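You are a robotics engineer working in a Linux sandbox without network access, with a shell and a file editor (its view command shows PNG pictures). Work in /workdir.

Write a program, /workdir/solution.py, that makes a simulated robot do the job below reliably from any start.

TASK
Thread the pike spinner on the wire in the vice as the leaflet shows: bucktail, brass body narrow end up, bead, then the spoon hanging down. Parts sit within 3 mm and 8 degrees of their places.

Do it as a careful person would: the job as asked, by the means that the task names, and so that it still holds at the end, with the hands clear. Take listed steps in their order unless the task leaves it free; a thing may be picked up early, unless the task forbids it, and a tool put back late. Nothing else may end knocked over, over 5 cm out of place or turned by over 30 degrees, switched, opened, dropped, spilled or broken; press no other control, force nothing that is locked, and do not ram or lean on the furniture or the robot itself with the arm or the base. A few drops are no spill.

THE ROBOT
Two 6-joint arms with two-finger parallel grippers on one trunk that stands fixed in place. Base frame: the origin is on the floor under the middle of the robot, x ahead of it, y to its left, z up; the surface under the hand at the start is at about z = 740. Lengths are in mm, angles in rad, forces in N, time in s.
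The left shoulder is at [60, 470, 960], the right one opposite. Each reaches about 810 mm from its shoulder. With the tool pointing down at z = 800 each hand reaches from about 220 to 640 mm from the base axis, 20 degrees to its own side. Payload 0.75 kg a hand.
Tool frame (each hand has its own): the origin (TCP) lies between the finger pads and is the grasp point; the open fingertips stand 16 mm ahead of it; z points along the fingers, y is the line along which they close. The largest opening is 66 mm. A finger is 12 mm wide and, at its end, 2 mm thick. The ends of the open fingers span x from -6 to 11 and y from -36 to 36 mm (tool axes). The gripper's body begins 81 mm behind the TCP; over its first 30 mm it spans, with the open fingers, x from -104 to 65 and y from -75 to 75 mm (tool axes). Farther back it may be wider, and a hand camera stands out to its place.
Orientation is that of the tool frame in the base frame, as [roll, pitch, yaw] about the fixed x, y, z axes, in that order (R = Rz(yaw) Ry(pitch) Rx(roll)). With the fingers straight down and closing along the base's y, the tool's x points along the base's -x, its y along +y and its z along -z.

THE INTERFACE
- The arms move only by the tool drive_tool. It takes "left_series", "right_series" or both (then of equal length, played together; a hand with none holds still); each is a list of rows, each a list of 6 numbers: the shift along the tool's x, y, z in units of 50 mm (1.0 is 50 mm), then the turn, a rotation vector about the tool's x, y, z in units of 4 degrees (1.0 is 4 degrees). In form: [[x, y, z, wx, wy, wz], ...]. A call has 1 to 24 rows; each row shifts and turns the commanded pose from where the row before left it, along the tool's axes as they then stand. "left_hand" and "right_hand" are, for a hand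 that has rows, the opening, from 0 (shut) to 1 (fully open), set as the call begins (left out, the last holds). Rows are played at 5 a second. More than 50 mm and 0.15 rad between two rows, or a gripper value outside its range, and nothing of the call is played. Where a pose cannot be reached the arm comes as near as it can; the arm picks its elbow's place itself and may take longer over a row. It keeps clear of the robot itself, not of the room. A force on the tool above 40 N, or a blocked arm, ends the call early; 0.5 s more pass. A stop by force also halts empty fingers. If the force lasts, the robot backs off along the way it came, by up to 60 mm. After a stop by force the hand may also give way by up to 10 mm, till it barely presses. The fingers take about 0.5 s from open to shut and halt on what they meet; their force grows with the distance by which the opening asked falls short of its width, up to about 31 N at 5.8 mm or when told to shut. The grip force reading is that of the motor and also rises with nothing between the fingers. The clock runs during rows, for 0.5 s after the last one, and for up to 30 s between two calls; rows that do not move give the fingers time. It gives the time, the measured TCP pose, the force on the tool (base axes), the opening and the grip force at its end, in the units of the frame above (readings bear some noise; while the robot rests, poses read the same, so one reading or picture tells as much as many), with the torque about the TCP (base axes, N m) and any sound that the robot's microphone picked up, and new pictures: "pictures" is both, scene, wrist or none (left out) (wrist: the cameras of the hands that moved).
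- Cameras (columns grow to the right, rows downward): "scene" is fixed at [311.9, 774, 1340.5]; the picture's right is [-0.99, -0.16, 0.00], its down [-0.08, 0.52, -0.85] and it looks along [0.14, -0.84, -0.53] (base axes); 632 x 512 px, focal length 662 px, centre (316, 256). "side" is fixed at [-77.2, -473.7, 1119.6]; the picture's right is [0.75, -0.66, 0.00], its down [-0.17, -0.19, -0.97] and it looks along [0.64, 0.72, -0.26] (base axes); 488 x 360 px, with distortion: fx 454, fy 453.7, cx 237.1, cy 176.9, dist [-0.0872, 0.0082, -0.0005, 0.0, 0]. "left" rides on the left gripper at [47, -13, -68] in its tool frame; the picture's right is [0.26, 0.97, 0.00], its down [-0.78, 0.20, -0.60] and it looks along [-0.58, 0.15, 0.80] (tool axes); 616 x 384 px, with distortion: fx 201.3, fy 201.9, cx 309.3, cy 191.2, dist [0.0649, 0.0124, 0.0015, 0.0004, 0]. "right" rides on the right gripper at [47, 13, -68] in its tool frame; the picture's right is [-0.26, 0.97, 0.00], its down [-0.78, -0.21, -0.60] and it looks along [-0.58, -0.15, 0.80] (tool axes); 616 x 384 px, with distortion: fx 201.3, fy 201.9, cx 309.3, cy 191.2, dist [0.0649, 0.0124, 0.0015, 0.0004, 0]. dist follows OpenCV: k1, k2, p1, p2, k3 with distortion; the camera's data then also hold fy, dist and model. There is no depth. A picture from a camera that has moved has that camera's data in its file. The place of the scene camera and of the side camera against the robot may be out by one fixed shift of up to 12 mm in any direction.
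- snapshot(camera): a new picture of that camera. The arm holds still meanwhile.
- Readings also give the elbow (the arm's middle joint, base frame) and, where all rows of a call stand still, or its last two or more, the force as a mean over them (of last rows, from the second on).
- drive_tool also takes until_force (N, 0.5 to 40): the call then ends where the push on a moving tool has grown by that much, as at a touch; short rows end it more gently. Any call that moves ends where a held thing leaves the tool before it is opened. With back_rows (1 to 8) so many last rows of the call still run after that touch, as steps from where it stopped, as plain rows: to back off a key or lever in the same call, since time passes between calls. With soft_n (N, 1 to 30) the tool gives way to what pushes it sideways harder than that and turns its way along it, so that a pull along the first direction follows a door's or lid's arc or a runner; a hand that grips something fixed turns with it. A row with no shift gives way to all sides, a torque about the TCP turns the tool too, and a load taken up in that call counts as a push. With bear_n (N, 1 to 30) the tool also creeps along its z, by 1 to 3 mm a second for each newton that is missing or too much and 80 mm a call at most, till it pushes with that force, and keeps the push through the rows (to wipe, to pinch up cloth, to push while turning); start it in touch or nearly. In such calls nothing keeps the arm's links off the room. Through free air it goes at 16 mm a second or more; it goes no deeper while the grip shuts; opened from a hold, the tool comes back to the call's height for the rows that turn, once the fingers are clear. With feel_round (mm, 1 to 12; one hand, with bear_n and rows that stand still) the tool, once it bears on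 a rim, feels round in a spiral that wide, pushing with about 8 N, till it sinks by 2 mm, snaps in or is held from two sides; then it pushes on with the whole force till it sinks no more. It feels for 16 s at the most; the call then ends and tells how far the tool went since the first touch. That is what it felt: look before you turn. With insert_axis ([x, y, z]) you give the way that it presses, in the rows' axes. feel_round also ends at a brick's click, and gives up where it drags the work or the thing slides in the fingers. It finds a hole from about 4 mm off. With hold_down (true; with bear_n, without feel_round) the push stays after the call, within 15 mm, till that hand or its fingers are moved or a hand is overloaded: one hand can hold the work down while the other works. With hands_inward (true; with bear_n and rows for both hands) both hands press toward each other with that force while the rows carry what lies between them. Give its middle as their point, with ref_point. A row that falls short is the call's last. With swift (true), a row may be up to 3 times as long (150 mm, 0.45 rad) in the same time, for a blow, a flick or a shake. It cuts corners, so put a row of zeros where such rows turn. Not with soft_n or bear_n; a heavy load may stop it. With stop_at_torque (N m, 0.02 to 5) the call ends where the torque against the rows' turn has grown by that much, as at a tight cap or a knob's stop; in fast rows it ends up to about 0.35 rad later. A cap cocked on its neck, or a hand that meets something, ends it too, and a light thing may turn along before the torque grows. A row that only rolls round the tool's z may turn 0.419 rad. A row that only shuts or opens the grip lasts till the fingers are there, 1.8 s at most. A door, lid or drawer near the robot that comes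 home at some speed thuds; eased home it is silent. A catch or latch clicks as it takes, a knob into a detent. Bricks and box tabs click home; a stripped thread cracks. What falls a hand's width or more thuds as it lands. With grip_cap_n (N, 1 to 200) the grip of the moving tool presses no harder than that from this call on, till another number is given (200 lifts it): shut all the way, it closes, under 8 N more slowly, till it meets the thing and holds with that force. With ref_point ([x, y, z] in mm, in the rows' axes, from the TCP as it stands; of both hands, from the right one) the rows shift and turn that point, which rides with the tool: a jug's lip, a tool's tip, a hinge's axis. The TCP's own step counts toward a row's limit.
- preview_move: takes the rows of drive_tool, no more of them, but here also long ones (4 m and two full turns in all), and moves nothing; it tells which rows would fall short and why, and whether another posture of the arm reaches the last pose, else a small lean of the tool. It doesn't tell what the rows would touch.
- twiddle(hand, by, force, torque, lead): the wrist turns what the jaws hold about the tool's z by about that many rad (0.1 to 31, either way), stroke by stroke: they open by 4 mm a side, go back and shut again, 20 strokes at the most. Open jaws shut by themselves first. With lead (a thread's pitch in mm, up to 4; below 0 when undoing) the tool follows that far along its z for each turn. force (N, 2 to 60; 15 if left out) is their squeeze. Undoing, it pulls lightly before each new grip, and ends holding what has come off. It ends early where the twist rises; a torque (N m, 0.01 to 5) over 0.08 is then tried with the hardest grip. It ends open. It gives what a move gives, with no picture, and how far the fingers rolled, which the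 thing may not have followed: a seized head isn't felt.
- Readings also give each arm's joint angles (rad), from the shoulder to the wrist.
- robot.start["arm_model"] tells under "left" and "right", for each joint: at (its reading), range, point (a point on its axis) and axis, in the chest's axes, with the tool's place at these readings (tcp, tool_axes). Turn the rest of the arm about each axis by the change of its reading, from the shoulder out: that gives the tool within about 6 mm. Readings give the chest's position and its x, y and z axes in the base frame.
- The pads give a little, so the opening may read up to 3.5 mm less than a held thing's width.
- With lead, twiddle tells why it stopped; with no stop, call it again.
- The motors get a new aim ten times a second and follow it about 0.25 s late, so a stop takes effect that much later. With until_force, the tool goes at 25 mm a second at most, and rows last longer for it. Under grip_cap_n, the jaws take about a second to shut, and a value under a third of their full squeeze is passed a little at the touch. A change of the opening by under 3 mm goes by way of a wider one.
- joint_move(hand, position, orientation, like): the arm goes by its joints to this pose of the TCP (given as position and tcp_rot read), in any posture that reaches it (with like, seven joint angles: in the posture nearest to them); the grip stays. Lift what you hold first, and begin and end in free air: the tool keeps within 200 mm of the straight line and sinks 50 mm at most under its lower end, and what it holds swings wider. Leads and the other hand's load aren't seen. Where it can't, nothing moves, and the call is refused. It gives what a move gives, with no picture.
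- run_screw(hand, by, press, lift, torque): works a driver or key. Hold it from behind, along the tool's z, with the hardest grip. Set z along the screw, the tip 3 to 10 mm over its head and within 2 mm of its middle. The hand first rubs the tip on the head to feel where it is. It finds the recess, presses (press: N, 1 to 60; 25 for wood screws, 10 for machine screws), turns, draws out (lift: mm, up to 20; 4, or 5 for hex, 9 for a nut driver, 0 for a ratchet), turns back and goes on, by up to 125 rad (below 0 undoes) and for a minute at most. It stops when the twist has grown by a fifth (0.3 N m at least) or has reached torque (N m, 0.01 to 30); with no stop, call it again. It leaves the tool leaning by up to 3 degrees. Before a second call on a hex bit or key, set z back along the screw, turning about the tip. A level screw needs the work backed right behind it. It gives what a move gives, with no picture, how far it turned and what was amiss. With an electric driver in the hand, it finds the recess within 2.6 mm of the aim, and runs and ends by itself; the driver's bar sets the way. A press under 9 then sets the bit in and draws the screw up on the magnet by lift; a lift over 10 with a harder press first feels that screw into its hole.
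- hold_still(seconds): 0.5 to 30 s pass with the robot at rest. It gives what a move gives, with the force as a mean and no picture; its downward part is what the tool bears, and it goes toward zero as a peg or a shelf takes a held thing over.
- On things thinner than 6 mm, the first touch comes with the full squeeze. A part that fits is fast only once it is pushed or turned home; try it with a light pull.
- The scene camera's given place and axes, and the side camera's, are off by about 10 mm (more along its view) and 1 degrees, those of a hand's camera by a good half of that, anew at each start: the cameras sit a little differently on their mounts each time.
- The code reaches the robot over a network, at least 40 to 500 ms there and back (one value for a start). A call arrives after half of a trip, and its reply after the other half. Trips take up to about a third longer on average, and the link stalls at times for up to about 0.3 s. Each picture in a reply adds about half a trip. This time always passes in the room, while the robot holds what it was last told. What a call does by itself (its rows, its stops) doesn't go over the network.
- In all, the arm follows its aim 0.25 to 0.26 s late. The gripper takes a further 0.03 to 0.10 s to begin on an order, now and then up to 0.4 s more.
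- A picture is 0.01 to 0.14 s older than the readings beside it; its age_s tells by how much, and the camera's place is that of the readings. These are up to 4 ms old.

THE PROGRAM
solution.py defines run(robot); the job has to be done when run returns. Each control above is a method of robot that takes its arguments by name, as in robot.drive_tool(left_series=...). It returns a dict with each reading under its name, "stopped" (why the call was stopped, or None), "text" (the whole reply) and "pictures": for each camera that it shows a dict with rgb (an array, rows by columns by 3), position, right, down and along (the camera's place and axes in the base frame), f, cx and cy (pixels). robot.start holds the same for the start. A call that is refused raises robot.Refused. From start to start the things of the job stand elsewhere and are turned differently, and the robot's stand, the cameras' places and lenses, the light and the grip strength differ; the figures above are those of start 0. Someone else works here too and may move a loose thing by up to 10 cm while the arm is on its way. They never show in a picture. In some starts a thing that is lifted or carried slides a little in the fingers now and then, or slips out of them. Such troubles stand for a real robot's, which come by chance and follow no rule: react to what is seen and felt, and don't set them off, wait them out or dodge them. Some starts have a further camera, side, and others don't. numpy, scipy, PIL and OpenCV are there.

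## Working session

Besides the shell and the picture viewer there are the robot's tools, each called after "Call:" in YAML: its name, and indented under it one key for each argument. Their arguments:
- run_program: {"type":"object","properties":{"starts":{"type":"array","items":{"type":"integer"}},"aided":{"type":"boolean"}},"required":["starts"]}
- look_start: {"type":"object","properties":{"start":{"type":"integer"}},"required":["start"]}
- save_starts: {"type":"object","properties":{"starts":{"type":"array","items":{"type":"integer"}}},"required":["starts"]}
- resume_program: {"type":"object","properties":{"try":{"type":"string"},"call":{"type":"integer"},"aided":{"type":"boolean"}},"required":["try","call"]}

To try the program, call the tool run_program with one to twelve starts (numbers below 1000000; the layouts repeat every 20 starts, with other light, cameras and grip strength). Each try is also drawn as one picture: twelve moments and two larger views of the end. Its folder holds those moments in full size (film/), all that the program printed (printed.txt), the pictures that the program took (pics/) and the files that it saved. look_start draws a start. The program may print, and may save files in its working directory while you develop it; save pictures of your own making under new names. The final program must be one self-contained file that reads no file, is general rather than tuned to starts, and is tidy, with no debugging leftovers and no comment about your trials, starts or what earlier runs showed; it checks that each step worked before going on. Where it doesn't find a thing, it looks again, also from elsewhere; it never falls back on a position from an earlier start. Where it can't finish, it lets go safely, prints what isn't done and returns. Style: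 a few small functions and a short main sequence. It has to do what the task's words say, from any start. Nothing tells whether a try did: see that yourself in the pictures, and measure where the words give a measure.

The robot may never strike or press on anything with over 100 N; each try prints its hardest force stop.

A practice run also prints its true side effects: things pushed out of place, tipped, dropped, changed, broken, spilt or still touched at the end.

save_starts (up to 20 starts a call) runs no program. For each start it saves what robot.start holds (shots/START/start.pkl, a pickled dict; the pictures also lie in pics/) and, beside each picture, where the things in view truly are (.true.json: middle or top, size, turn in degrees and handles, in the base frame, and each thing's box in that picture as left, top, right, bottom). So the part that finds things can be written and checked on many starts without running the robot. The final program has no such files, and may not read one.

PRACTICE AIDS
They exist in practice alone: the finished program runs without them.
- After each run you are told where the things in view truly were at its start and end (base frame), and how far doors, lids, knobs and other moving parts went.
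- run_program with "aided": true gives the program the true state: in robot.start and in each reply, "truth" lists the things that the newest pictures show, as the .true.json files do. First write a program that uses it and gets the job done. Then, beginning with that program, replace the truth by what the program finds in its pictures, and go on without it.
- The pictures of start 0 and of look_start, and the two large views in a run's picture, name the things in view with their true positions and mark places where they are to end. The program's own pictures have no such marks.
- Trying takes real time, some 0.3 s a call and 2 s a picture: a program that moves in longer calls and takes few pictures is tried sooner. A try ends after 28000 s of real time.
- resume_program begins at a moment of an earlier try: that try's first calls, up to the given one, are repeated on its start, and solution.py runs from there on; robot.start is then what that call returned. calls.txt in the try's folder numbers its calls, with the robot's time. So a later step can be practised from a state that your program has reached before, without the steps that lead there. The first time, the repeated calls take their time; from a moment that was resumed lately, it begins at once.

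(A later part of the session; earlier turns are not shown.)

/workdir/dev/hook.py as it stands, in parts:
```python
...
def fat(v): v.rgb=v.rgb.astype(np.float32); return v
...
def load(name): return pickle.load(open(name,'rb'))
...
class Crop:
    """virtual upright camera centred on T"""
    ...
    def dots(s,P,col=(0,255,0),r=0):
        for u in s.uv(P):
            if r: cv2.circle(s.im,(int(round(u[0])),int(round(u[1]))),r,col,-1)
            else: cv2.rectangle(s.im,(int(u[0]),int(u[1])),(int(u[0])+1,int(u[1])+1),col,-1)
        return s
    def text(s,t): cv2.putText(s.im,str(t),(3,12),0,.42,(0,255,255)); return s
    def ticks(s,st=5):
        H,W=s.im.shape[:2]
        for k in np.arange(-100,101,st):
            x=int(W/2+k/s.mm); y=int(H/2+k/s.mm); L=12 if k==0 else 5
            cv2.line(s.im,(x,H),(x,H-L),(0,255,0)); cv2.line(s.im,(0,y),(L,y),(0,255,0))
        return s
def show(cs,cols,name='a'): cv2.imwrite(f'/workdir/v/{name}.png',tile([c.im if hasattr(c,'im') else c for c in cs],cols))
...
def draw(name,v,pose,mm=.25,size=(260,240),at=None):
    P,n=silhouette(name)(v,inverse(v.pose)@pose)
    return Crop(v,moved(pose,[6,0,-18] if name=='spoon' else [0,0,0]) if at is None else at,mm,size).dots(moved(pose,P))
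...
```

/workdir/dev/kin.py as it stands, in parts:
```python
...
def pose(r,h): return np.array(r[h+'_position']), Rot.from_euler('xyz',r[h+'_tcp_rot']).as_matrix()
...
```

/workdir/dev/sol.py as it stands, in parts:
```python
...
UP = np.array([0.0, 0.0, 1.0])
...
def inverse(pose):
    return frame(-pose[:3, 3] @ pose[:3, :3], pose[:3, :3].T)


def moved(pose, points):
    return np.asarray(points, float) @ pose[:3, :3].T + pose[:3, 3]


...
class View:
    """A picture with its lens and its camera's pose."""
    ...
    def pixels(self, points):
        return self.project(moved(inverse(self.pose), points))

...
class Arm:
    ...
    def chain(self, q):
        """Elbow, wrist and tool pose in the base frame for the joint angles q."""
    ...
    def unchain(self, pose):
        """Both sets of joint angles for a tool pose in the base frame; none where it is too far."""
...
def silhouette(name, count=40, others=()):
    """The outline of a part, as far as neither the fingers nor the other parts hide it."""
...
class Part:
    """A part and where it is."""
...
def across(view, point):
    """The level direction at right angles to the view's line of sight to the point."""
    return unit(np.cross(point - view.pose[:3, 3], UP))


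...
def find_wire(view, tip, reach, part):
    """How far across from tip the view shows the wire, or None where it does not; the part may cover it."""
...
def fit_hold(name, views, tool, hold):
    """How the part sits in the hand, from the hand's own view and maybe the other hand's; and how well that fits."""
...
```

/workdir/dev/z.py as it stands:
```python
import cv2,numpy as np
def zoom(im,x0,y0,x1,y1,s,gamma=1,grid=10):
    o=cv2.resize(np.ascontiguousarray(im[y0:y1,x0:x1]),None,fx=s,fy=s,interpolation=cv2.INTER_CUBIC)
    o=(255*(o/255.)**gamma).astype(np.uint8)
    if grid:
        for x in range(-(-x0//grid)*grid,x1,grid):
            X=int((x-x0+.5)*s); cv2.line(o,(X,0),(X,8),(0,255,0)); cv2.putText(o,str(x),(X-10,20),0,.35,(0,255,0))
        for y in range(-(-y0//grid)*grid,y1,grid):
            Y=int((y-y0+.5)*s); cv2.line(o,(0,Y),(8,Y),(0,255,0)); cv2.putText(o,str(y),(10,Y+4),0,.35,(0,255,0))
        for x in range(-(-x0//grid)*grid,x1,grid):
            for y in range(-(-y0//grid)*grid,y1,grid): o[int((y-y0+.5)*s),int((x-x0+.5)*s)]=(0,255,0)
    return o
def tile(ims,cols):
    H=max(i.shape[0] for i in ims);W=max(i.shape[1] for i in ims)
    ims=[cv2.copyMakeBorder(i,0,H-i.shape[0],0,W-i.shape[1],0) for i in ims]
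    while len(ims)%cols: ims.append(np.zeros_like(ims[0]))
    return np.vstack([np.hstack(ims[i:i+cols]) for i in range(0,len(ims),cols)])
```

```bash
cd /workdir && cat dev/x8.py && cat dev/x6.py && cat dev/lg.sh && cat dev/pics.py && dev/lg.sh '035_start43' '.' | tail -120
```

```text
from tracer import *
def run(robot):
    robot,room,d=find_checkpoint(robot,'035_start42'); install(robot)
    part,arm=find(room,'spoon'); g=threading_grasp(room,part,arm); arm=g.arm
    def st(o): arm.look(); L(o,arm.width,arm.tool()[:3,3],robot.last[arm.side+'_gripper_force'],true('spoon'))
    class Stop(Exception): pass
    def gr(o,a,w):
        if w==0: raise Stop
    wrap('grip',gr,owner=Arm)
    try: sol.pick(room,part,g)
    except Stop: pass
    st('gripped'); tool=arm.tool()
    try:
        for up in range(4,50,5): arm.go(nudged(tool,up*UP)); st(up)
    except Trouble as t: print(t)
from tracer import *
def run(robot): sol.run(traced(robot))
#!/bin/bash
# lg.sh run-glob [regex]
for d in /workdir/runs/$1; do echo "== $(basename $d)"; grep -v checkpoint $d/log.txt | grep -E "${2:-.}" | sed 's/  */ /g; s/\[ /[/g; s/ \]/]/g; s/\. / /g; s/\.\]/]/g' | cut -c1-170; done
from hook import *
import sys
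run,first,n=sys.argv[1],int(sys.argv[2]),int(sys.argv[3])
L=[f for f in sorted(glob.glob(f'/workdir/runs/{run}/pics/*.png'),key=lambda f:int(f.split('/')[-1].split('_')[0])) if int(f.split('/')[-1].split('_')[0])>=first][:n]
o=[]
for f in L:
    i=cv2.imread(f); c=i[50:300,183:433] if 'scene' not in f else cv2.resize(i,(250,250)); c=cv2.resize(c,None,fx=1.3,fy=1.3,interpolation=cv2.INTER_CUBIC); c=(255*(c/255)**.7).astype(np.uint8); cv2.putText(c,f.split('/')[-1],(3,12),0,.45,(0,255,255)); o.append(c)
show(o,4)
== 035_start43
41 survey bucktail [-91 -51 770] body [-90 -100 764] bead [91 205 757] spoon [78 427 748]
50 match bucktail 3 0.91 [-91.4 -50.7 770.8] [148 0 -148] true [-91 -51 770] y26 t0
50 pick bucktail right -0.2 hold [-0.71 0 2.2] [-0.56 0 -0.83] heading 42
65 picked w 20.2 hold [-1.81 -0.54 1.75]
69 alone [-1.3 0.1 1.8] 0.9
74 sight tip [-0.6 -0.2 942] mouth [-0.4 -0.3 18.1] hold [-1 0.2 1.5] 0.87 true [-1 -1 979] y100 t0
77 sight tip [-0.6 -0.1 942] mouth [-0.2 -0.6 9.8] hold [-1.1 0.1 1.6] 0.88 true [0 0 970] y99 t1
83 sight tip [-0.5 0.2 942.5] mouth [-0.2 0.1 -17] hold [-1.1 0.1 1.7] 0.83 true [0 0 944] y100 t1
92 lowered [-0.4 0.4 834.6] [-0.2, 0.6, 2.2]
105 seat bucktail 2 0.85 [-0.3 -0.1 831.9] [-140 1 145] yaw 4 true [-1 0 832] y100 t0 vice true [0 0 846] y-90 t0
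117 match body 3 0.77 [-90.2 -99.6 764] [-126 0 126] true [-90 -100 764] y-8 t0
117 pick body right -0.3 hold [0.96 0 4.68] [-0.56 0 -0.83] heading 42
133 picked w 13.3 hold [-0.25 -0.53 5.35]
137 alone [0.9 0.1 4.5] 0.79
142 sight tip [-0.3 -0.1 942] mouth [0.8 1.7 15.5] hold [0.7 -0 4.9] 0.91 true [0 1 970] y98 t0
145 sight tip [-0.6 -0.3 942] mouth [-0.1 -0.4 10.5] hold [0.7 0 4.8] 0.87 true [-1 -1 965] y98 t0
151 sight tip [-0.4 0.1 942.2] mouth [-1 -0.4 -15.9] hold [1.3 0.2 3.9] 0.73 true [-1 0 938] y98 t1
158 lowered [-0 -0.2 868.3] [0.9, 0.8, 2.4]
170 seat body 2 0.88 [0.3 0.1 866.3] [139 1 -129] yaw 10 true [-1 -1 866] y97 t0 vice true [0 0 846] y-90 t0
179 match bead 3 0.96 [91.6 205.3 758.2] [-90 0 90] true [91 205 757] y-137 t0
179 bore [91.6 205.3 758.2] [0 0 180]
179 pick bead left -0.4 hold [3.78 -0 10] [-0.64 0 -0.77] heading -49
195 picked w 13.8 hold [4.98 -1.55 10.75]
199 alone [6.2 -0 8.3] 0.91
204 sight tip [-0.9 0 942] mouth [2.5 -0.9 17] hold [5.6 0.2 9.5] 0.92 true [2 -1 965] y-122 t2
207 sight tip [-0.7 0.4 942] mouth [0.6 0.1 10.2] hold [5.8 0.2 9.3] 0.89 true [0 0 958] y-122 t2
214 sight tip [-0.6 0.2 941.8] mouth [-0.5 -0 9] hold [5.6 0.4 9.7] 0.88 true [-1 0 957] y-122 t2
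220 sight tip [-0.1 0.3 942.2] mouth [-1.2 0.4 -15.9] hold [6.1 -0.2 8.4] 0.65 true [-1 -1 931] y-122 t2
225 lowered [0.3 -0.1 889.3] [-0.4, 0.1, 2.8]
237 seat bead 2 0.9 [0.1 0 887] [-34 1 35] yaw 1 true [0 0 887] y-121 t0 vice true [0 0 846] y-90 t0
248 match spoon 3 0.27 [78.9 434 747.2] [-161 51 151] true [-142 -8 744] y147 t63
283 survey spoon [-133 -27 747]
292 match spoon 3 0.9 [-132.5 -26.1 747.8] [-68 64 -161] true [-142 -8 744] y147 t63
292 pick spoon right 0.2 hold [5.44 0 12.05] [-1 0 -0.03] heading 42
305 picked w 8.0 hold [4.78 0.59 12.51]
309 alone [3.6 0.7 14.3] 0.51
317 PRINT Trying again: the wire is not to be seen.
327 set down [-57.1 -119.7 757.2] [-8 64 -161]
339 match spoon 3 0.9 [-59.1 -120.5 757.4] [-15 63 -162] true [-80 -118 754] y-159 t63
339 pick spoon right 0.7 hold [5.46 -0 12.05] [-1 0 -0.03] heading 42
353 picked w 8.4 hold [5.58 -0.36 12.1]
357 alone [3.2 1.2 13.7] 0.48
365 PRINT Trying again: the wire is not to be seen.
375 set down [-57.1 -121.4 757.2] [-15 63 -162]
387 match spoon 3 0.67 [-59.8 -122 757.7] [-13 61 -174] true [-81 -117 754] y-171 t62
387 pick spoon right -0.0 hold [5.53 0 12.05] [-1 0 -0.03] heading 42
401 picked w 8.4 hold [6 -0.5 11.87]
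405 alone [6.9 -0 13.5] 0.5
413 PRINT Trying again: the wire is not to be seen.
423 set down [-66.9 134 757.8] [67 61 -174]
435 match spoon 3 0.89 [-65.9 135.6 757.5] [71 63 166] true [-76 116 754] y-138 t62
435 pick spoon left -0.3 hold [3.82 -0 11.15] [-0.64 0 -0.77] heading -49
450 picked w 8.8 hold [3.8 0.86 11.72]
454 alone [3.5 0.2 11.5] 0.93
463 sight tip [-0.2 -0.8 941.8] mouth [-1.4 0.8 17.3] hold [3.7 0.4 11.4] 0.87 true [-5 6 945] y116 t1
466 sight tip [-0.4 -0.5 942] mouth [-1.3 0.5 11.1] hold [3.9 0.3 11] 0.87 true [-5 6 939] y116 t1
472 sight tip [-0.7 0.2 942] mouth [-0.2 -0 -14] hold [4.3 0.2 10.3] 0.63 true [-4 6 913] y117 t0
476 lowered [-0.2 0.4 902] [2.8, -2.3, 1.1]
481 swivel left [119 154] w 8.8 at [-0.2 0.5 902.9] [-69 0 -137] yaw 154
494 seat spoon 2 0.83 [0.1 0.4 901.2] [153 8 -0] yaw 152 true [-4 2 880] y152 t8 vice true [0 0 846] y-90 t0
494 sleeve right [-0.64 0 -0.77] -170
497 align 0.42 [1 -0.5 1.1]
501 align 0.38 [1.2 -0.1 1.1]
522 swivel right [152 270] w 8.3 at [0.6 1.1 900.7] [130 0 140] yaw -90
534 seat spoon 2 0.94 [0.1 0.3 901.1] [-88 7 4] yaw -84 true [1 -4 880] y-83 t7 vice true [0 0 846] y-90 t0
534 sleeve left [-0.82 0 -0.57] 0
537 align 0.5 [1.1 -0.3 0.9]
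541 align 0.5 [1.1 -0.2 0.9]
546 swivel left [-84 -90] w 8.1 at [0.4 0.1 901.8] [-149 0 59] yaw -90
558 seat spoon 2 0.91 [0 -0.1 901.2] [-100 7 11] yaw -89 true [1 -4 880] y-89 t8 vice true [0 0 846] y-90 t0
558 PRINT The spinner is threaded.
```

```bash
cd /workdir && cat dev/t30.py && rm -f v/a.png && python3 -c "
import cv2,numpy as np
ims=[cv2.imread(f'runs/035_start43/pics/{k}_right.png') for k in (353,356,358,360,362)]
ims.append(np.zeros_like(ims[0]))
cv2.imwrite('v/a.png',np.vstack([np.hstack(ims[:3]),np.hstack(ims[3:])]))"
```

```text
from hook import *
import json
R='/workdir/runs/029_start32/'
name,W,tool,hold,o,t=load(R+'d_hold_323.pkl'); v0=fat(W[0]); arm=load(R+'ck_259.pkl' if 0 else sorted(glob.glob(R+'ck_*'))[0])['room'].arms[0]
def pic(n):
    j=json.load(open(R+f'pics/{n}_left.json')); j['rgb']=cv2.imread(R+f'pics/{n}_left.png')[...,::-1]; return View(j)
given=inverse(arm.chain(v0.joints)[2])@pic(367).pose
cs=[]
for n in (367,369,374,377):
    v=pic(n); q=min(arm.unchain(v.pose@inverse(given)),key=lambda q:abs(q-v0.joints).sum()); v.pose=arm.tool(q)@arm.mount; v.fingers=v0.fingers
    part=Part('spoon',arm.tool(q)@o[0]); tip=np.array([0,0,942.])
    print(n,find_wire(v,tip,9,part),find_wire(v,tip,4,part),across(v,tip))
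    cs.append(Crop(v,[0,0,925],.2,(300,400),.6).ticks().dots(moved(part.pose,silhouette('spoon')(v,inverse(v.pose)@part.pose)[0])))
show(cs,4)
```

View /workdir/v/a.png

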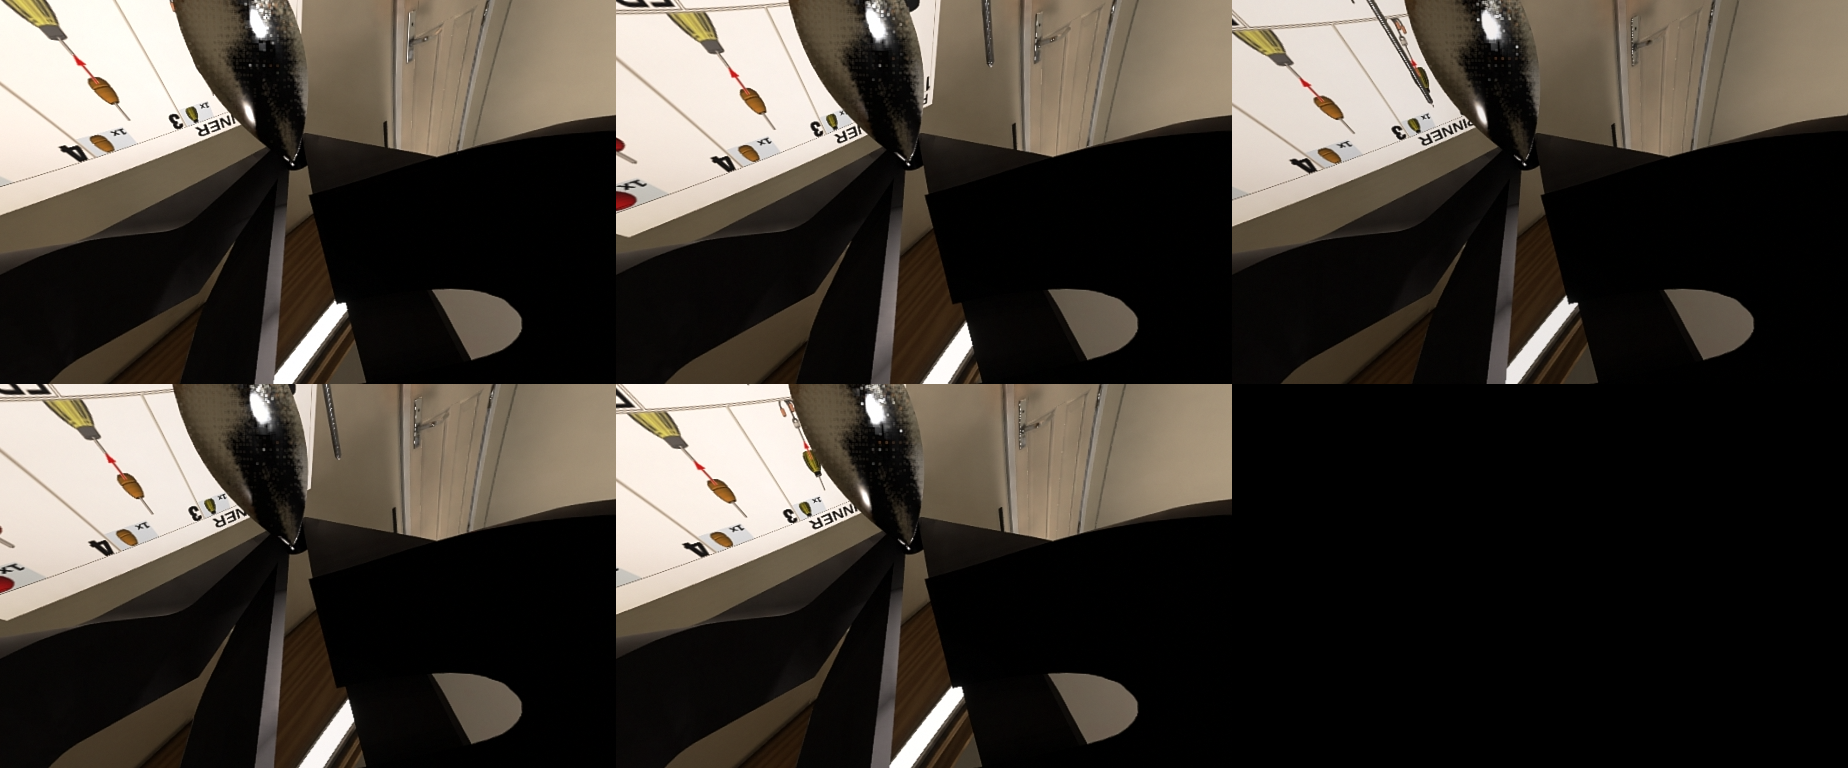

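```bash
cd /workdir/dev && ls ../runs/035_start43 | head -80 | tr '\n' ' ' && cat tracer.py && cat hook.py | head -80
```

```text
calls.txt ck_105.pkl ck_170.pkl ck_237.pkl ck_329.pkl ck_377.pkl ck_41.pkl ck_426.pkl ck_494.pkl ck_534.pkl d_hold_137.pkl d_hold_142.pkl d_hold_145.pkl d_hold_151.pkl d_hold_199.pkl d_hold_204.pkl d_hold_207.pkl d_hold_214.pkl d_hold_220.pkl d_hold_309.pkl d_hold_357.pkl d_hold_405.pkl d_hold_454.pkl d_hold_463.pkl d_hold_466.pkl d_hold_472.pkl d_hold_69.pkl d_hold_74.pkl d_hold_77.pkl d_hold_83.pkl d_match_248.pkl d_match_387.pkl d_seat_105.pkl d_seat_170.pkl d_seat_237.pkl d_seat_494.pkl d_seat_534.pkl d_seat_558.pkl film film.png log.txt pics printed.txt solution.py from hook import *
import traceback
S={}
def true(k):
    r=S['robot']
    if k not in r.truth or r.start_vice is None: return ''
    t=r.truth[k]; return f"true {rel(r,k)} y{t['yaw']:.0f} t{t['tilt']}"
def pp(T): return f'{T[:3,3].round(1)} {angles(T)}'
def dump(kind,o):
    n=S['robot'].n; save(f'd_{kind}_{n}.pkl',o)
def slimv(v):
    v=lean(copy(v)); v.rgb=v.rgb.astype(np.float16); return v
def wrap(name,after=None,before=None,owner=sol):
    f=getattr(owner,name); f=getattr(f,'orig',f)
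    def g(*a,**k):
        if before: before(*a,**k)
        o=f(*a,**k)
        if after: after(o,*a,**k)
        return o
    g.orig=f; setattr(owner,name,g)
def L(*a): log(S['robot'].n,*a)
def install(robot):
    S['robot']=robot
    wrap('attempt',before=lambda room,name,p: checkpoint(robot,room,f'{robot.n}',k=name))
    wrap('turn_spoon',before=lambda room,yaw: checkpoint(robot,room,f'{robot.n}',k='turn',yaw=yaw))
    wrap('shove',lambda o,room,part: L('shoved to',pp(part.pose),true(part.name)))
    wrap('survey',lambda o,room,v,names,least=0: L('survey',*[f'{k} {room.loose[k].pose[:3,3].round()}' for k in room.loose]))
    def m(o,name,views,place,reach=9):
        if traceback.extract_stack()[-3].name=='inspect':
            L('match',name,len(views),round(o[1],2),pp(o[0]),true(name))
            if o[1]<.7: dump('match',(name,[slimv(v) for v in views],place,o))
    wrap('match',m)
    def fb(o,room,arm,c,views): L('bore',pp(o))
    wrap('find_bore',fb)
    wrap('relay',lambda o,room,part: L('relay',o and (o[0].arm.side,o[0].width,pp(o[1]))))
    wrap('pick',lambda o,room,part,g: L('  picked w',g.arm.width,'hold',g.hold[:3,3]),lambda room,part,g: L('pick',g.name,g.arm.side,round(g.cost,1),'hold',g.hold[:3,3],g.hold[:3,2],'heading',g.heading and round(g.heading)))
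    wrap('set_down',lambda o,room,g,pose: L('set down',pp(pose)))
    wrap('sight',lambda o,a,w: L('    sight tip',a.tip.round(1),'mouth',a.mouth().round(1),'hold',a.grasp.hold[:3,3].round(1),S['shares'],true(a.name)),owner=Aim)
    def fh(o,name,views,tool,hold):
        S['shares']=round(o[1],2); S['pend']=(name,[slimv(v) for v in views],tool,hold,o,true(name)); dump('hold',S['pend'])
        if len(views)==1: L('    alone',o[0][:3,3].round(1),S['shares'])
    wrap('fit_hold',fh)
    wrap('lower',lambda o,a: L('  lowered',(a.part().pose[:3,3]-a.tip+[0,0,942]).round(1),robot.last[a.arm.side+'_ft_force']))
    wrap('swivel',lambda o,g,t: L('  swivel',g.arm.side,np.round(t[:1]+t[-1:]),'w',g.arm.width,'at',pp(g.arm.tool()@g.hold),'yaw',round(bearing((g.arm.tool()@g.hold)[:3,0]))))
    wrap('sleeve_grasp',lambda o,room,yaw: L('sleeve',o[0].arm.side,o[0].hold[:3,2],round(bearing(inverse(o[0].hold)[:3,2]))))
    def al(o,v,parts):
        if traceback.extract_stack()[-3].name=='turn_spoon': L('    align',round(o[0],2),o[1].round(1))
    wrap('stack_shift',al)
    def seat(o,name,views):
        L('seat',name,len(views),round(o[1],2),pp(o[0]),'yaw',round(bearing(o[0][:3,0])),true(name),'vice',true('vice')); dump('seat',(name,[slimv(v) for v in views],o,robot.truth.get(name)))
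    wrap('fit_on_seat',seat)
    def pr(*a): L('PRINT',*a); builtins.print(robot.n,*[str(x)[:110] for x in a])
    sol.print=pr
def traced(robot):
    robot=Rec(robot); robot.start_vice=robot.truth['vice']['centre'] if 'vice' in robot.truth else None
    install(robot); return robot
import sol,pickle,time,numpy as np
from sol import *
np.set_printoptions(precision=2, suppress=True, linewidth=170)
class Rec:
    """records truth and counts calls"""
    def __init__(s,robot): s.robot=robot; s.Refused=robot.Refused; s.start=robot.start; s.truth={}; s.n=0; s.last=robot.start; s.note(robot.start)
    def note(s,r):
        for t in r.get('truth') or []: s.truth[t['name'].split()[-1]]=t
        if 'time' in r: s.last=r
        if r.get('stopped'): log(s.n,'STOP',r['stopped'])
    def __getattr__(s,k):
        f=getattr(s.robot,k)
        def g(**a):
            try: r=f(**a)
            except s.Refused as e: log('REFUSED',k,e); raise
            s.n+=1; s.note(r); return r
        return g
def slim(v):
    v=copy(v); v.__dict__={k:x for k,x in v.__dict__.items() if k in('rgb','focal','centre','dist','pose','joints','tool','width','hands')}; v.rgb=v.rgb.astype(np.float16); return v
def fat(v): v.rgb=v.rgb.astype(np.float32); return v
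def armstate(a): return {k:v for k,v in a.__dict__.items() if k!='robot'}
def mkarm(d,robot=None):
    a=Arm.__new__(Arm); a.__dict__.update(d); a.robot=robot; return a
def save(name,o): pickle.dump(o,open(name,'wb'))
def load(name): return pickle.load(open(name,'rb'))
import builtins
def log(*a):
    with open('log.txt','a') as f: builtins.print(*a,file=f)
def rel(robot,k):
    return np.array(robot.truth[k]['centre'])-np.array(robot.start_vice)*[1,1,0]
import glob,cv2
from z import tile
def data(s):
    d=load(glob.glob(f'/workdir/runs/01[01]_start{s}/cal.pkl')[0])
    for v in d['views']+sum(d['close'].values(),[]): fat(v)
    from truth import truth
    d['t0']=truth(s)
    for k in('t0','truth'):
        for t in d[k].values(): t['p']=np.array(t['centre'])-np.array(d['vice'])*[1,1,0]
    return d
class Crop:
    """virtual upright camera centred on T"""
    def __init__(s,v,T,mm=.2,size=(300,300),gamma=.8):
        s.v,s.T,s.mm,s.size=v,np.array(T,float),mm,size
        s.c=v.pose[:3,3]; s.z=unit(s.T-s.c); s.x=unit(np.cross(s.z,UP)); s.y=np.cross(s.z,s.x); s.d=np.linalg.norm(s.T-s.c)
        a,b=np.meshgrid((np.arange(size[0])-size[0]/2)*mm,(np.arange(size[1])-size[1]/2)*mm)
        g=v.pixels(s.T+a[...,None]*s.x+b[...,None]*s.y).astype(np.float32)
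        s.im=(255*np.clip(cv2.remap(np.ascontiguousarray(v.rgb[...,::-1]),g,None,cv2.INTER_CUBIC)/255,0,1)**gamma).astype(np.uint8)
    def uv(s,P):
        X=np.atleast_2d(P)-s.c; return np.c_[X@s.x,X@s.y]/(X@s.z)[:,None]*s.d/s.mm+np.array(s.size)/2
    def dots(s,P,col=(0,255,0),r=0):
        for u in s.uv(P):
            if r: cv2.circle(s.im,(int(round(u[0])),int(round(u[1]))),r,col,-1)
            else: cv2.rectangle(s.im,(int(u[0]),int(u[1])),(int(u[0])+1,int(u[1])+1),col,-1)
        return s
    def text(s,t): cv2.putText(s.im,str(t),(3,12),0,.42,(0,255,255)); return s
    def ticks(s,st=5):
        H,W=s.im.shape[:2]
        for k in np.arange(-100,101,st):
            x=int(W/2+k/s.mm); y=int(H/2+k/s.mm); L=12 if k==0 else 5
            cv2.line(s.im,(x,H),(x,H-L),(0,255,0)); cv2.line(s.im,(0,y),(L,y),(0,255,0))
        return s
def show(cs,cols,name='a'): cv2.imwrite(f'/workdir/v/{name}.png',tile([c.im if hasattr(c,'im') else c for c in cs],cols))
def closeviews(d,k):
    for v in d['close'][k]:
        v.mount=inverse(v.tool)@v.pose; v.fingers=finger_frames(inverse(v.mount),66)
    return d['close'][k]
def draw(name,v,pose,mm=.25,size=(260,240),at=None):
    P,n=silhouette(name)(v,inverse(v.pose)@pose)
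    return Crop(v,moved(pose,[6,0,-18] if name=='spoon' else [0,0,0]) if at is None else at,mm,size).dots(moved(pose,P))
def angles(T): return np.array([bearing(T[:3,2]),np.degrees(np.arccos(np.clip(T[2,2],-1,1))),np.degrees(np.arctan2(T[2,1],-T[2,0]))]).round()
def dataroom(d):
    arms=[mkarm(a) for a in d['arms']]; room=Room.__new__(Room); room.arms=arms; room.loose={}; room.balks=[]; room.leaflet=d['leaflet']
    for a in arms: a.held=None
    for v in d['views']: v.fingers=[]
    for v in d['views'][:-1]:
        a=min(arms,key=lambda a:np.abs(a.tool(v.joints)@a.mount-v.pose).max()); v.fingers=finger_frames(inverse(a.mount),66)
    return room

def lean(v):
```

```bash
cd /workdir/dev && cat > t34.py <<'EOF'
from hook import *
import json
R='/workdir/runs/035_start43/'
name,W,tool,hold,o,t=load(R+'d_hold_309.pkl'); v0=fat(W[0]); arm=load(R+'ck_329.pkl')['room'].arms[1]
def pic(n):
    j=json.load(open(R+f'pics/{n}_right.json')); j['rgb']=cv2.imread(R+f'pics/{n}_right.png')[...,::-1]; return View(j)
given=inverse(arm.chain(v0.joints)[2])@pic(353).pose
cs=[]
for n in (353,356,358,360,362):
    v=pic(n); q=min(arm.unchain(v.pose@inverse(given)),key=lambda q:abs(q-v0.joints).sum()); v.pose=arm.tool(q)@arm.mount; v.fingers=v0.fingers
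    part=Part('spoon',arm.tool(q)@o[0]); tip=np.array([0,0,942.])
    print(n,find_wire(v,tip,9,part),find_wire(v,tip,4,part),across(v,tip),v.pose[:3,3],v.pixels(np.array([tip,tip-20*UP])).round())
    cs.append(Crop(v,[0,0,935],.2,(300,400),.6).ticks().dots(moved(part.pose,silhouette('spoon')(v,inverse(v.pose)@part.pose)[0])).dots(tip-np.outer(np.arange(0,40,4),UP),(0,0,255)))
show(cs,5)
EOF
rm -f ../v/a.png; python3 t34.py
```

```text
353 None None [ 0.53 -0.85  0.  ] [-63.71 -39.62 938.32] [[273.  78.]
 [243. -15.]]
356 None None [ 0.82 -0.58  0.  ] [-38.87 -55.04 937.54] [[372.  58.]
 [364. -65.]]
358 None None [ 0.24 -0.97  0.  ] [-93.74 -22.74 941.86] [[197.  98.]
 [156.  29.]]
360 None None [ 0.73 -0.68  0.  ] [-48.11 -51.51 937.93] [[336.  68.]
 [318. -36.]]
362 None None [ 0.34 -0.94  0.  ] [-83.29 -30.23 941.1 ] [[226.  92.]
 [189.  18.]]
```

View /workdir/v/a.png

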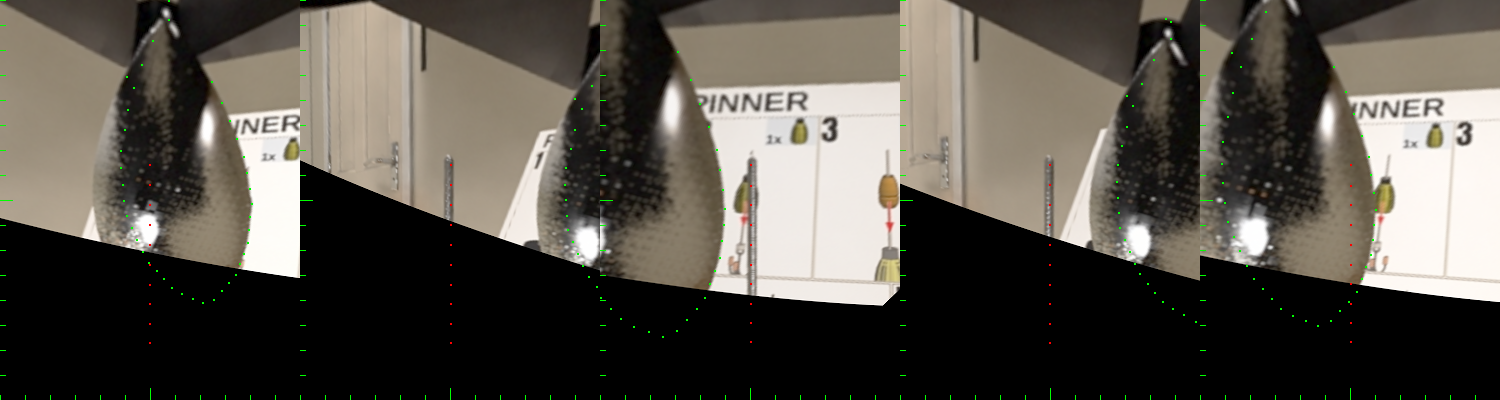

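```bash
cd /workdir && for d in runs/029_* runs/03[0-5]_*; do [ -f $d/log.txt ] && grep -v checkpoint $d/log.txt | sed 's/  */ /g; s/\[ /[/g' | awk -v D=$(basename $d) '/match spoon/{m=$NF} /pick spoon/{if(p)print D,p,r; p=$4" "$5" "$10$11$12" "m; r=""} p&&/alone/{r=r" alone "$NF} p&&/PRINT/{r=r" |"substr($0,index($0,"PRINT")+6,45)} p&&/lowered/{r=r" OK"; print D,p,r; p=""} END{if(p)print D,p,r}'; done | cut -c1-170
```

```text
029_start31 right 1.2 ][-0.740. t62 
029_start31 right 1.1 ][-0.0. t62 
029_start31 left 0.1 [-0.790.-0.62] t62  alone 0.82 OK
029_start32 left 1.7 [0.950.0.31] t107  |Trying again: the spoon is not between the fi
029_start32 left 1.6 ][-1.0. t63  alone 0.61 |Trying again: the spoon does not go on the wi
029_start32 left -0.4 [-0.720.-0.69] t63  alone 0.73 OK
029_start33 right 1.0 [-0.790.-0.62] t62  alone 0.83 OK
029_start34 left -0.4 [-0.990.-0.14] t50  alone 0.76 OK
032_start32 left 1.7 [0.950.0.31] t107 
034_start32 left 0.7 [-0.960.0.28] t107  alone 0.67 OK
035_start34 left 0.1 [-1.0.-0.03] t50  alone 0.78 OK
035_start36 right 0.7 [-0.720.-0.69] t57  alone 0.85 OK
035_start37 right 0.2 [-0.980.0.17] 12.]  |Trying again: the right hand stopped: stopped
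035_start37 right 0.1 [-0.980.0.17] -6.]  alone 0.39 |Trying again: the spoon does not sit in the f
035_start37 right 0.4 [-1.0.-0.03] 12.]  alone 0.46 OK
035_start38 right 0.1 [-0.960.0.28] t107  alone 0.55 OK
035_start39 left -0.1 [-0.790.-0.62] t63  alone 0.63 OK
035_start40 right 2.3 [-0.930.0.37] t107  alone 0.83 OK
035_start41 right 0.1 [-0.590.0.81] t107 
035_start41 left 1.1 [-0.930.0.37] t107  |Trying again: the left hand stopped: stopped 
035_start41 left 0.0 [-0.590.0.81] t107 
035_start41 left -0.7 [-1.0.-0.03] t107  alone 0.79 OK
035_start42 right -0.6 [-1.0.0.07] t107  |Trying again: the right hand stopped: stopped
035_start42 right -0.6 [-1.0.-0.03] t107  alone 0.95 OK
035_start43 right 0.2 [-1.0.-0.03] t63  alone 0.51 |Trying again: the wire is not to be seen.
035_start43 right 0.7 [-1.0.-0.03] t63  alone 0.48 |Trying again: the wire is not to be seen.
035_start43 right -0.0 [-1.0.-0.03] t62  alone 0.5 |Trying again: the wire is not to be seen.
035_start43 left -0.3 [-0.640.-0.77] t62  alone 0.93 OK
035_start51 left 0.2 [-0.990.-0.14] t62  alone 0.5 OK
035_start52 left 2.2 [-0.960.0.28] t107  alone 0.83 OK
```

```bash
cd /workdir && for d in runs/02[0-9]_* runs/03[0-5]_*; do [ -f $d/log.txt ] && grep -E "PRINT (Try|Not)|STOP" $d/log.txt | sed "s/^/$(basename $d) /" | cut -c1-200; done | grep -v 035_start35 | tail -60; dev/lg.sh '035_start37' '.' | sed -n '/match spoon/,$p' | head -30
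```

```text
026_start0 80 PRINT Trying again: the wire is not to be seen from the side.
026_start0 357 PRINT Trying again: the left hand cannot get there.
026_start18 522 PRINT Trying again: the left hand cannot get there.
027_start21 326 PRINT Trying again: the spoon does not sit in the fingers as it should.
027_start25 243 PRINT Trying again: the left hand cannot get there.
027_start25 282 PRINT Trying again: the wire is not to be seen.
029_start32 243 PRINT Trying again: the spoon is not between the fingers.
029_start32 380 PRINT Trying again: the spoon does not go on the wire.
029_start34 153 PRINT Trying again: the body sticks on the wire.
029_start34 219 PRINT Trying again: the body sticks on the wire.
029_start34 284 PRINT Trying again: the body sticks on the wire.
029_start34 438 PRINT Trying again: the bead does not sit in the fingers as it should.
029_start34 501 PRINT Trying again: the bead sticks on the wire.
035_start37 188 PRINT Trying again: the fingers do not get round the bead.
035_start37 214 PRINT Trying again: the fingers do not get round the bead.
035_start37 334 STOP stopped in row 1 (right hand): the held thing left the tool; the commanded pose is now the measured one
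035_start37 334 PRINT Trying again: the right hand stopped: stopped in row 1 (right hand): the held thing left the tool; the commanded pose is now the measured one.
035_start37 408 PRINT Trying again: the spoon does not sit in the fingers as it should.
035_start39 130 STOP stopped in row 8 (left hand): the held thing left the tool; the commanded pose is now the measured one
035_start39 130 PRINT Trying again: the left hand stopped: stopped in row 8 (left hand): the held thing left the tool; the commanded pose is now the measured one.
035_start40 130 PRINT Trying again: the fingers do not get round the body.
035_start41 312 STOP stopped in row 1 (left hand): the held thing left the tool; the commanded pose is now the measured one
035_start41 312 PRINT Trying again: the left hand stopped: stopped in row 1 (left hand): the held thing left the tool; the commanded pose is now the measured one.
035_start42 251 PRINT Trying again: the bead does not go on the wire.
035_start42 347 STOP stopped in row 1 (right hand): the held thing left the tool; the commanded pose is now the measured one
035_start42 347 PRINT Trying again: the right hand stopped: stopped in row 1 (right hand): the held thing left the tool; the commanded pose is now the measured one.
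035_start43 317 PRINT Trying again: the wire is not to be seen.
035_start43 365 PRINT Trying again: the wire is not to be seen.
035_start43 413 PRINT Trying again: the wire is not to be seen.
321 match spoon 3 0.92 [-138.4 -182.3 749.4] [120 107 12] 
321 pick spoon right 0.2 hold [4.57 -0 9.74] [-0.98 0 0.17] heading 43
333 picked w 0.0 hold [5.29 0.36 10.13]
334 STOP stopped in row 1 (right hand): the held thing left the tool; the commanded pose is now the measured one
334 PRINT Trying again: the right hand stopped: stopped in row 1 (right hand): the held thing left the tool; the commanded pose is now the measured one.
345 seat spoon 2 0.3 [-0.8 -0.3 901.1] [1 6 2] yaw 3 vice 
382 survey spoon [-161 -173 749]
391 match spoon 3 0.92 [-159.7 -174.3 749.2] [134 108 -6] 
391 pick spoon right 0.1 hold [4.55 -0 9.74] [-0.98 0 0.17] heading 43
403 picked w 8.5 hold [4.38 -0.16 10.19]
408 alone [3.4 -0 11.1] 0.39
408 PRINT Trying again: the spoon does not sit in the fingers as it should.
419 set down [-86 -124.4 759.9] [-166 108 -6]
432 match spoon 3 0.8 [-80.2 -122.8 759] [-163 107 12] 
432 pick spoon right 0.4 hold [4.41 0 10.05] [-1 0 -0.03] heading 63
446 picked w 8.3 hold [4.44 0.13 9.59]
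451 alone [6.7 0.7 11] 0.46
458 sight tip [1.9 -0.3 939.8] mouth [0.4 -0.6 18.7] hold [5.9 1 12.8] 0.6 
461 sight tip [4 1 940] mouth [0.3 0.2 8.5] hold [6 -0.3 15.2] 0.48 
468 sight tip [3.9 0.9 939.5] mouth [-2.3 -0.8 10.3] hold [7.8 1.2 14.8] 0.55 
475 sight tip [3.4 0.6 939.5] mouth [1.3 0.1 10.1] hold [7.9 0.1 14.6] 0.55 
483 sight tip [3.9 0.9 939.8] mouth [-0.1 -1.4 10.8] hold [8 0.1 14.5] 0.55 
491 sight tip [5.5 1.9 940.3] mouth [-1.7 -0.1 -14] hold [7 0.2 16.5] 0.48 
495 lowered [0 0.7 905.2] [-8.0, -6.5, 3.8]
502 swivel right [73 26] w 8.3 at [5.5 2.2 904.7] [-59 0 85] yaw 26
514 seat spoon 2 0.92 [0.2 -0.2 901] [25 8 1] yaw 26 vice 
514 sleeve left [-0.82 0 -0.57] -20
517 align 0.52 [0.5 1.1 1.3]
521 align 0.51 [0.5 1.1 1.3]
539 swivel left [26 -63] w 8.6 at [0.4 3.1 903.3] [-125 0 62] yaw -63
```

```bash
cd /workdir/dev && cat t21.py; cat > t35.py <<'EOF'
from hook import *
import sys
cs=[]
for f in sys.argv[1:]:
    name,W,tool,hold,o,t=load('/workdir/runs/'+f+'.pkl'); W=[fat(v) for v in W]
    n,fit=fit_hold(name,W,tool,hold)
    print(f,'given',hold[:3,3],hold[:3,:3].round(2).tolist(),'\n   fit',n[:3,3],round(fit,2),np.degrees(Rotation.from_matrix(hold[:3,:3].T@n[:3,:3]).as_rotvec()))
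    for v in W:
        at=moved(tool@hold,[6,0,-15])
        cs.append(draw(name,v,tool@hold,.2,(300,360),at).text('given')); cs.append(draw(name,v,tool@n,.2,(300,360),at).text(f[4:]+' %.2f'%fit))
show(cs,6)
EOF
rm -f ../v/a.png; python3 t35.py 035_start43/d_hold_309 035_start43/d_hold_405 035_start37/d_hold_408 035_start37/d_hold_451 035_start37/d_hold_461 035_start51/$(cd ../runs/035_start51; ls d_hold_* | sort -t_ -k3 -n | tail -4 | head -1 | sed 's/.pkl//') 035_start38/$(cd ../runs/035_start38; ls d_hold_* | sort -t_ -k3 -n | tail -4 | head -1 | sed 's/.pkl//')
```

```text
from hook import *
import sys
cs=[]
for f in sys.argv[1:]:
    name,V,tool,hold,o,t=load('/workdir/runs/'+f); print(f,hold[:3,3],o[0][:3,3],o[1],t)
    for v in V:
        fat(v); p=tool@o[0]; p0=tool@hold
        c=Crop(v,moved(p0,[4,0,-14]),.3,(330,330),.6).text(f[4:])
        c.dots(moved(p0,silhouette(name)(v,inverse(v.pose)@p0)[0]),(0,0,255)).dots(moved(p,silhouette(name)(v,inverse(v.pose)@p)[0])); cs.append(c)
show(cs,4)
035_start43/d_hold_309 given [ 4.78  0.59 12.51] [[0.04, -0.01, -1.0], [-0.17, -0.98, 0.0], [-0.98, 0.17, -0.04]] 
   fit [ 3.57  0.7  14.28] 0.51 [2.38 1.28 6.41]
035_start43/d_hold_405 given [ 6.   -0.5  11.87] [[0.03, -0.0, -1.0], [-0.09, -1.0, 0.0], [-1.0, 0.09, -0.03]] 
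   fit [ 6.94 -0.04 13.53] 0.5 [1.87 1.03 5.5 ]
035_start37/d_hold_408 given [ 4.38 -0.16 10.19] [[0.17, 0.02, -0.98], [-0.11, 0.99, 0.0], [0.98, 0.1, 0.18]] 
   fit [ 3.38 -0.04 11.1 ] 0.39 [ 0.35  0.32 13.51]
035_start37/d_hold_451 given [4.44 0.13 9.59] [[-0.04, 0.01, -1.0], [0.22, 0.98, 0.0], [0.98, -0.22, -0.04]] 
   fit [ 6.7   0.67 11.02] 0.46 [ 0.07 -1.73 -3.21]
035_start37/d_hold_461 given [ 5.91  0.95 12.81] [[-0.04, -0.02, -1.0], [0.1, 0.99, -0.03], [0.99, -0.1, -0.04]] 
   fit [ 6.05 -0.29 15.2 ] 0.47 [-1.53 -5.01  8.53]
035_start51/d_hold_253 given [ 5.2  -0.12 10.89] [[0.13, -0.04, -0.99], [-0.27, -0.96, 0.01], [-0.95, 0.27, -0.14]] 
   fit [ 6.01 -0.48 10.01] 0.5 [ -0.72  -0.7  -13.77]
035_start38/d_hold_309 given [4.72 0.49 8.46] [[0.27, -0.06, -0.96], [0.23, 0.97, 0.0], [0.93, -0.22, 0.28]] 
   fit [ 6.   -0.06 10.6 ] 0.55 [-1.29  0.24  7.65]
```

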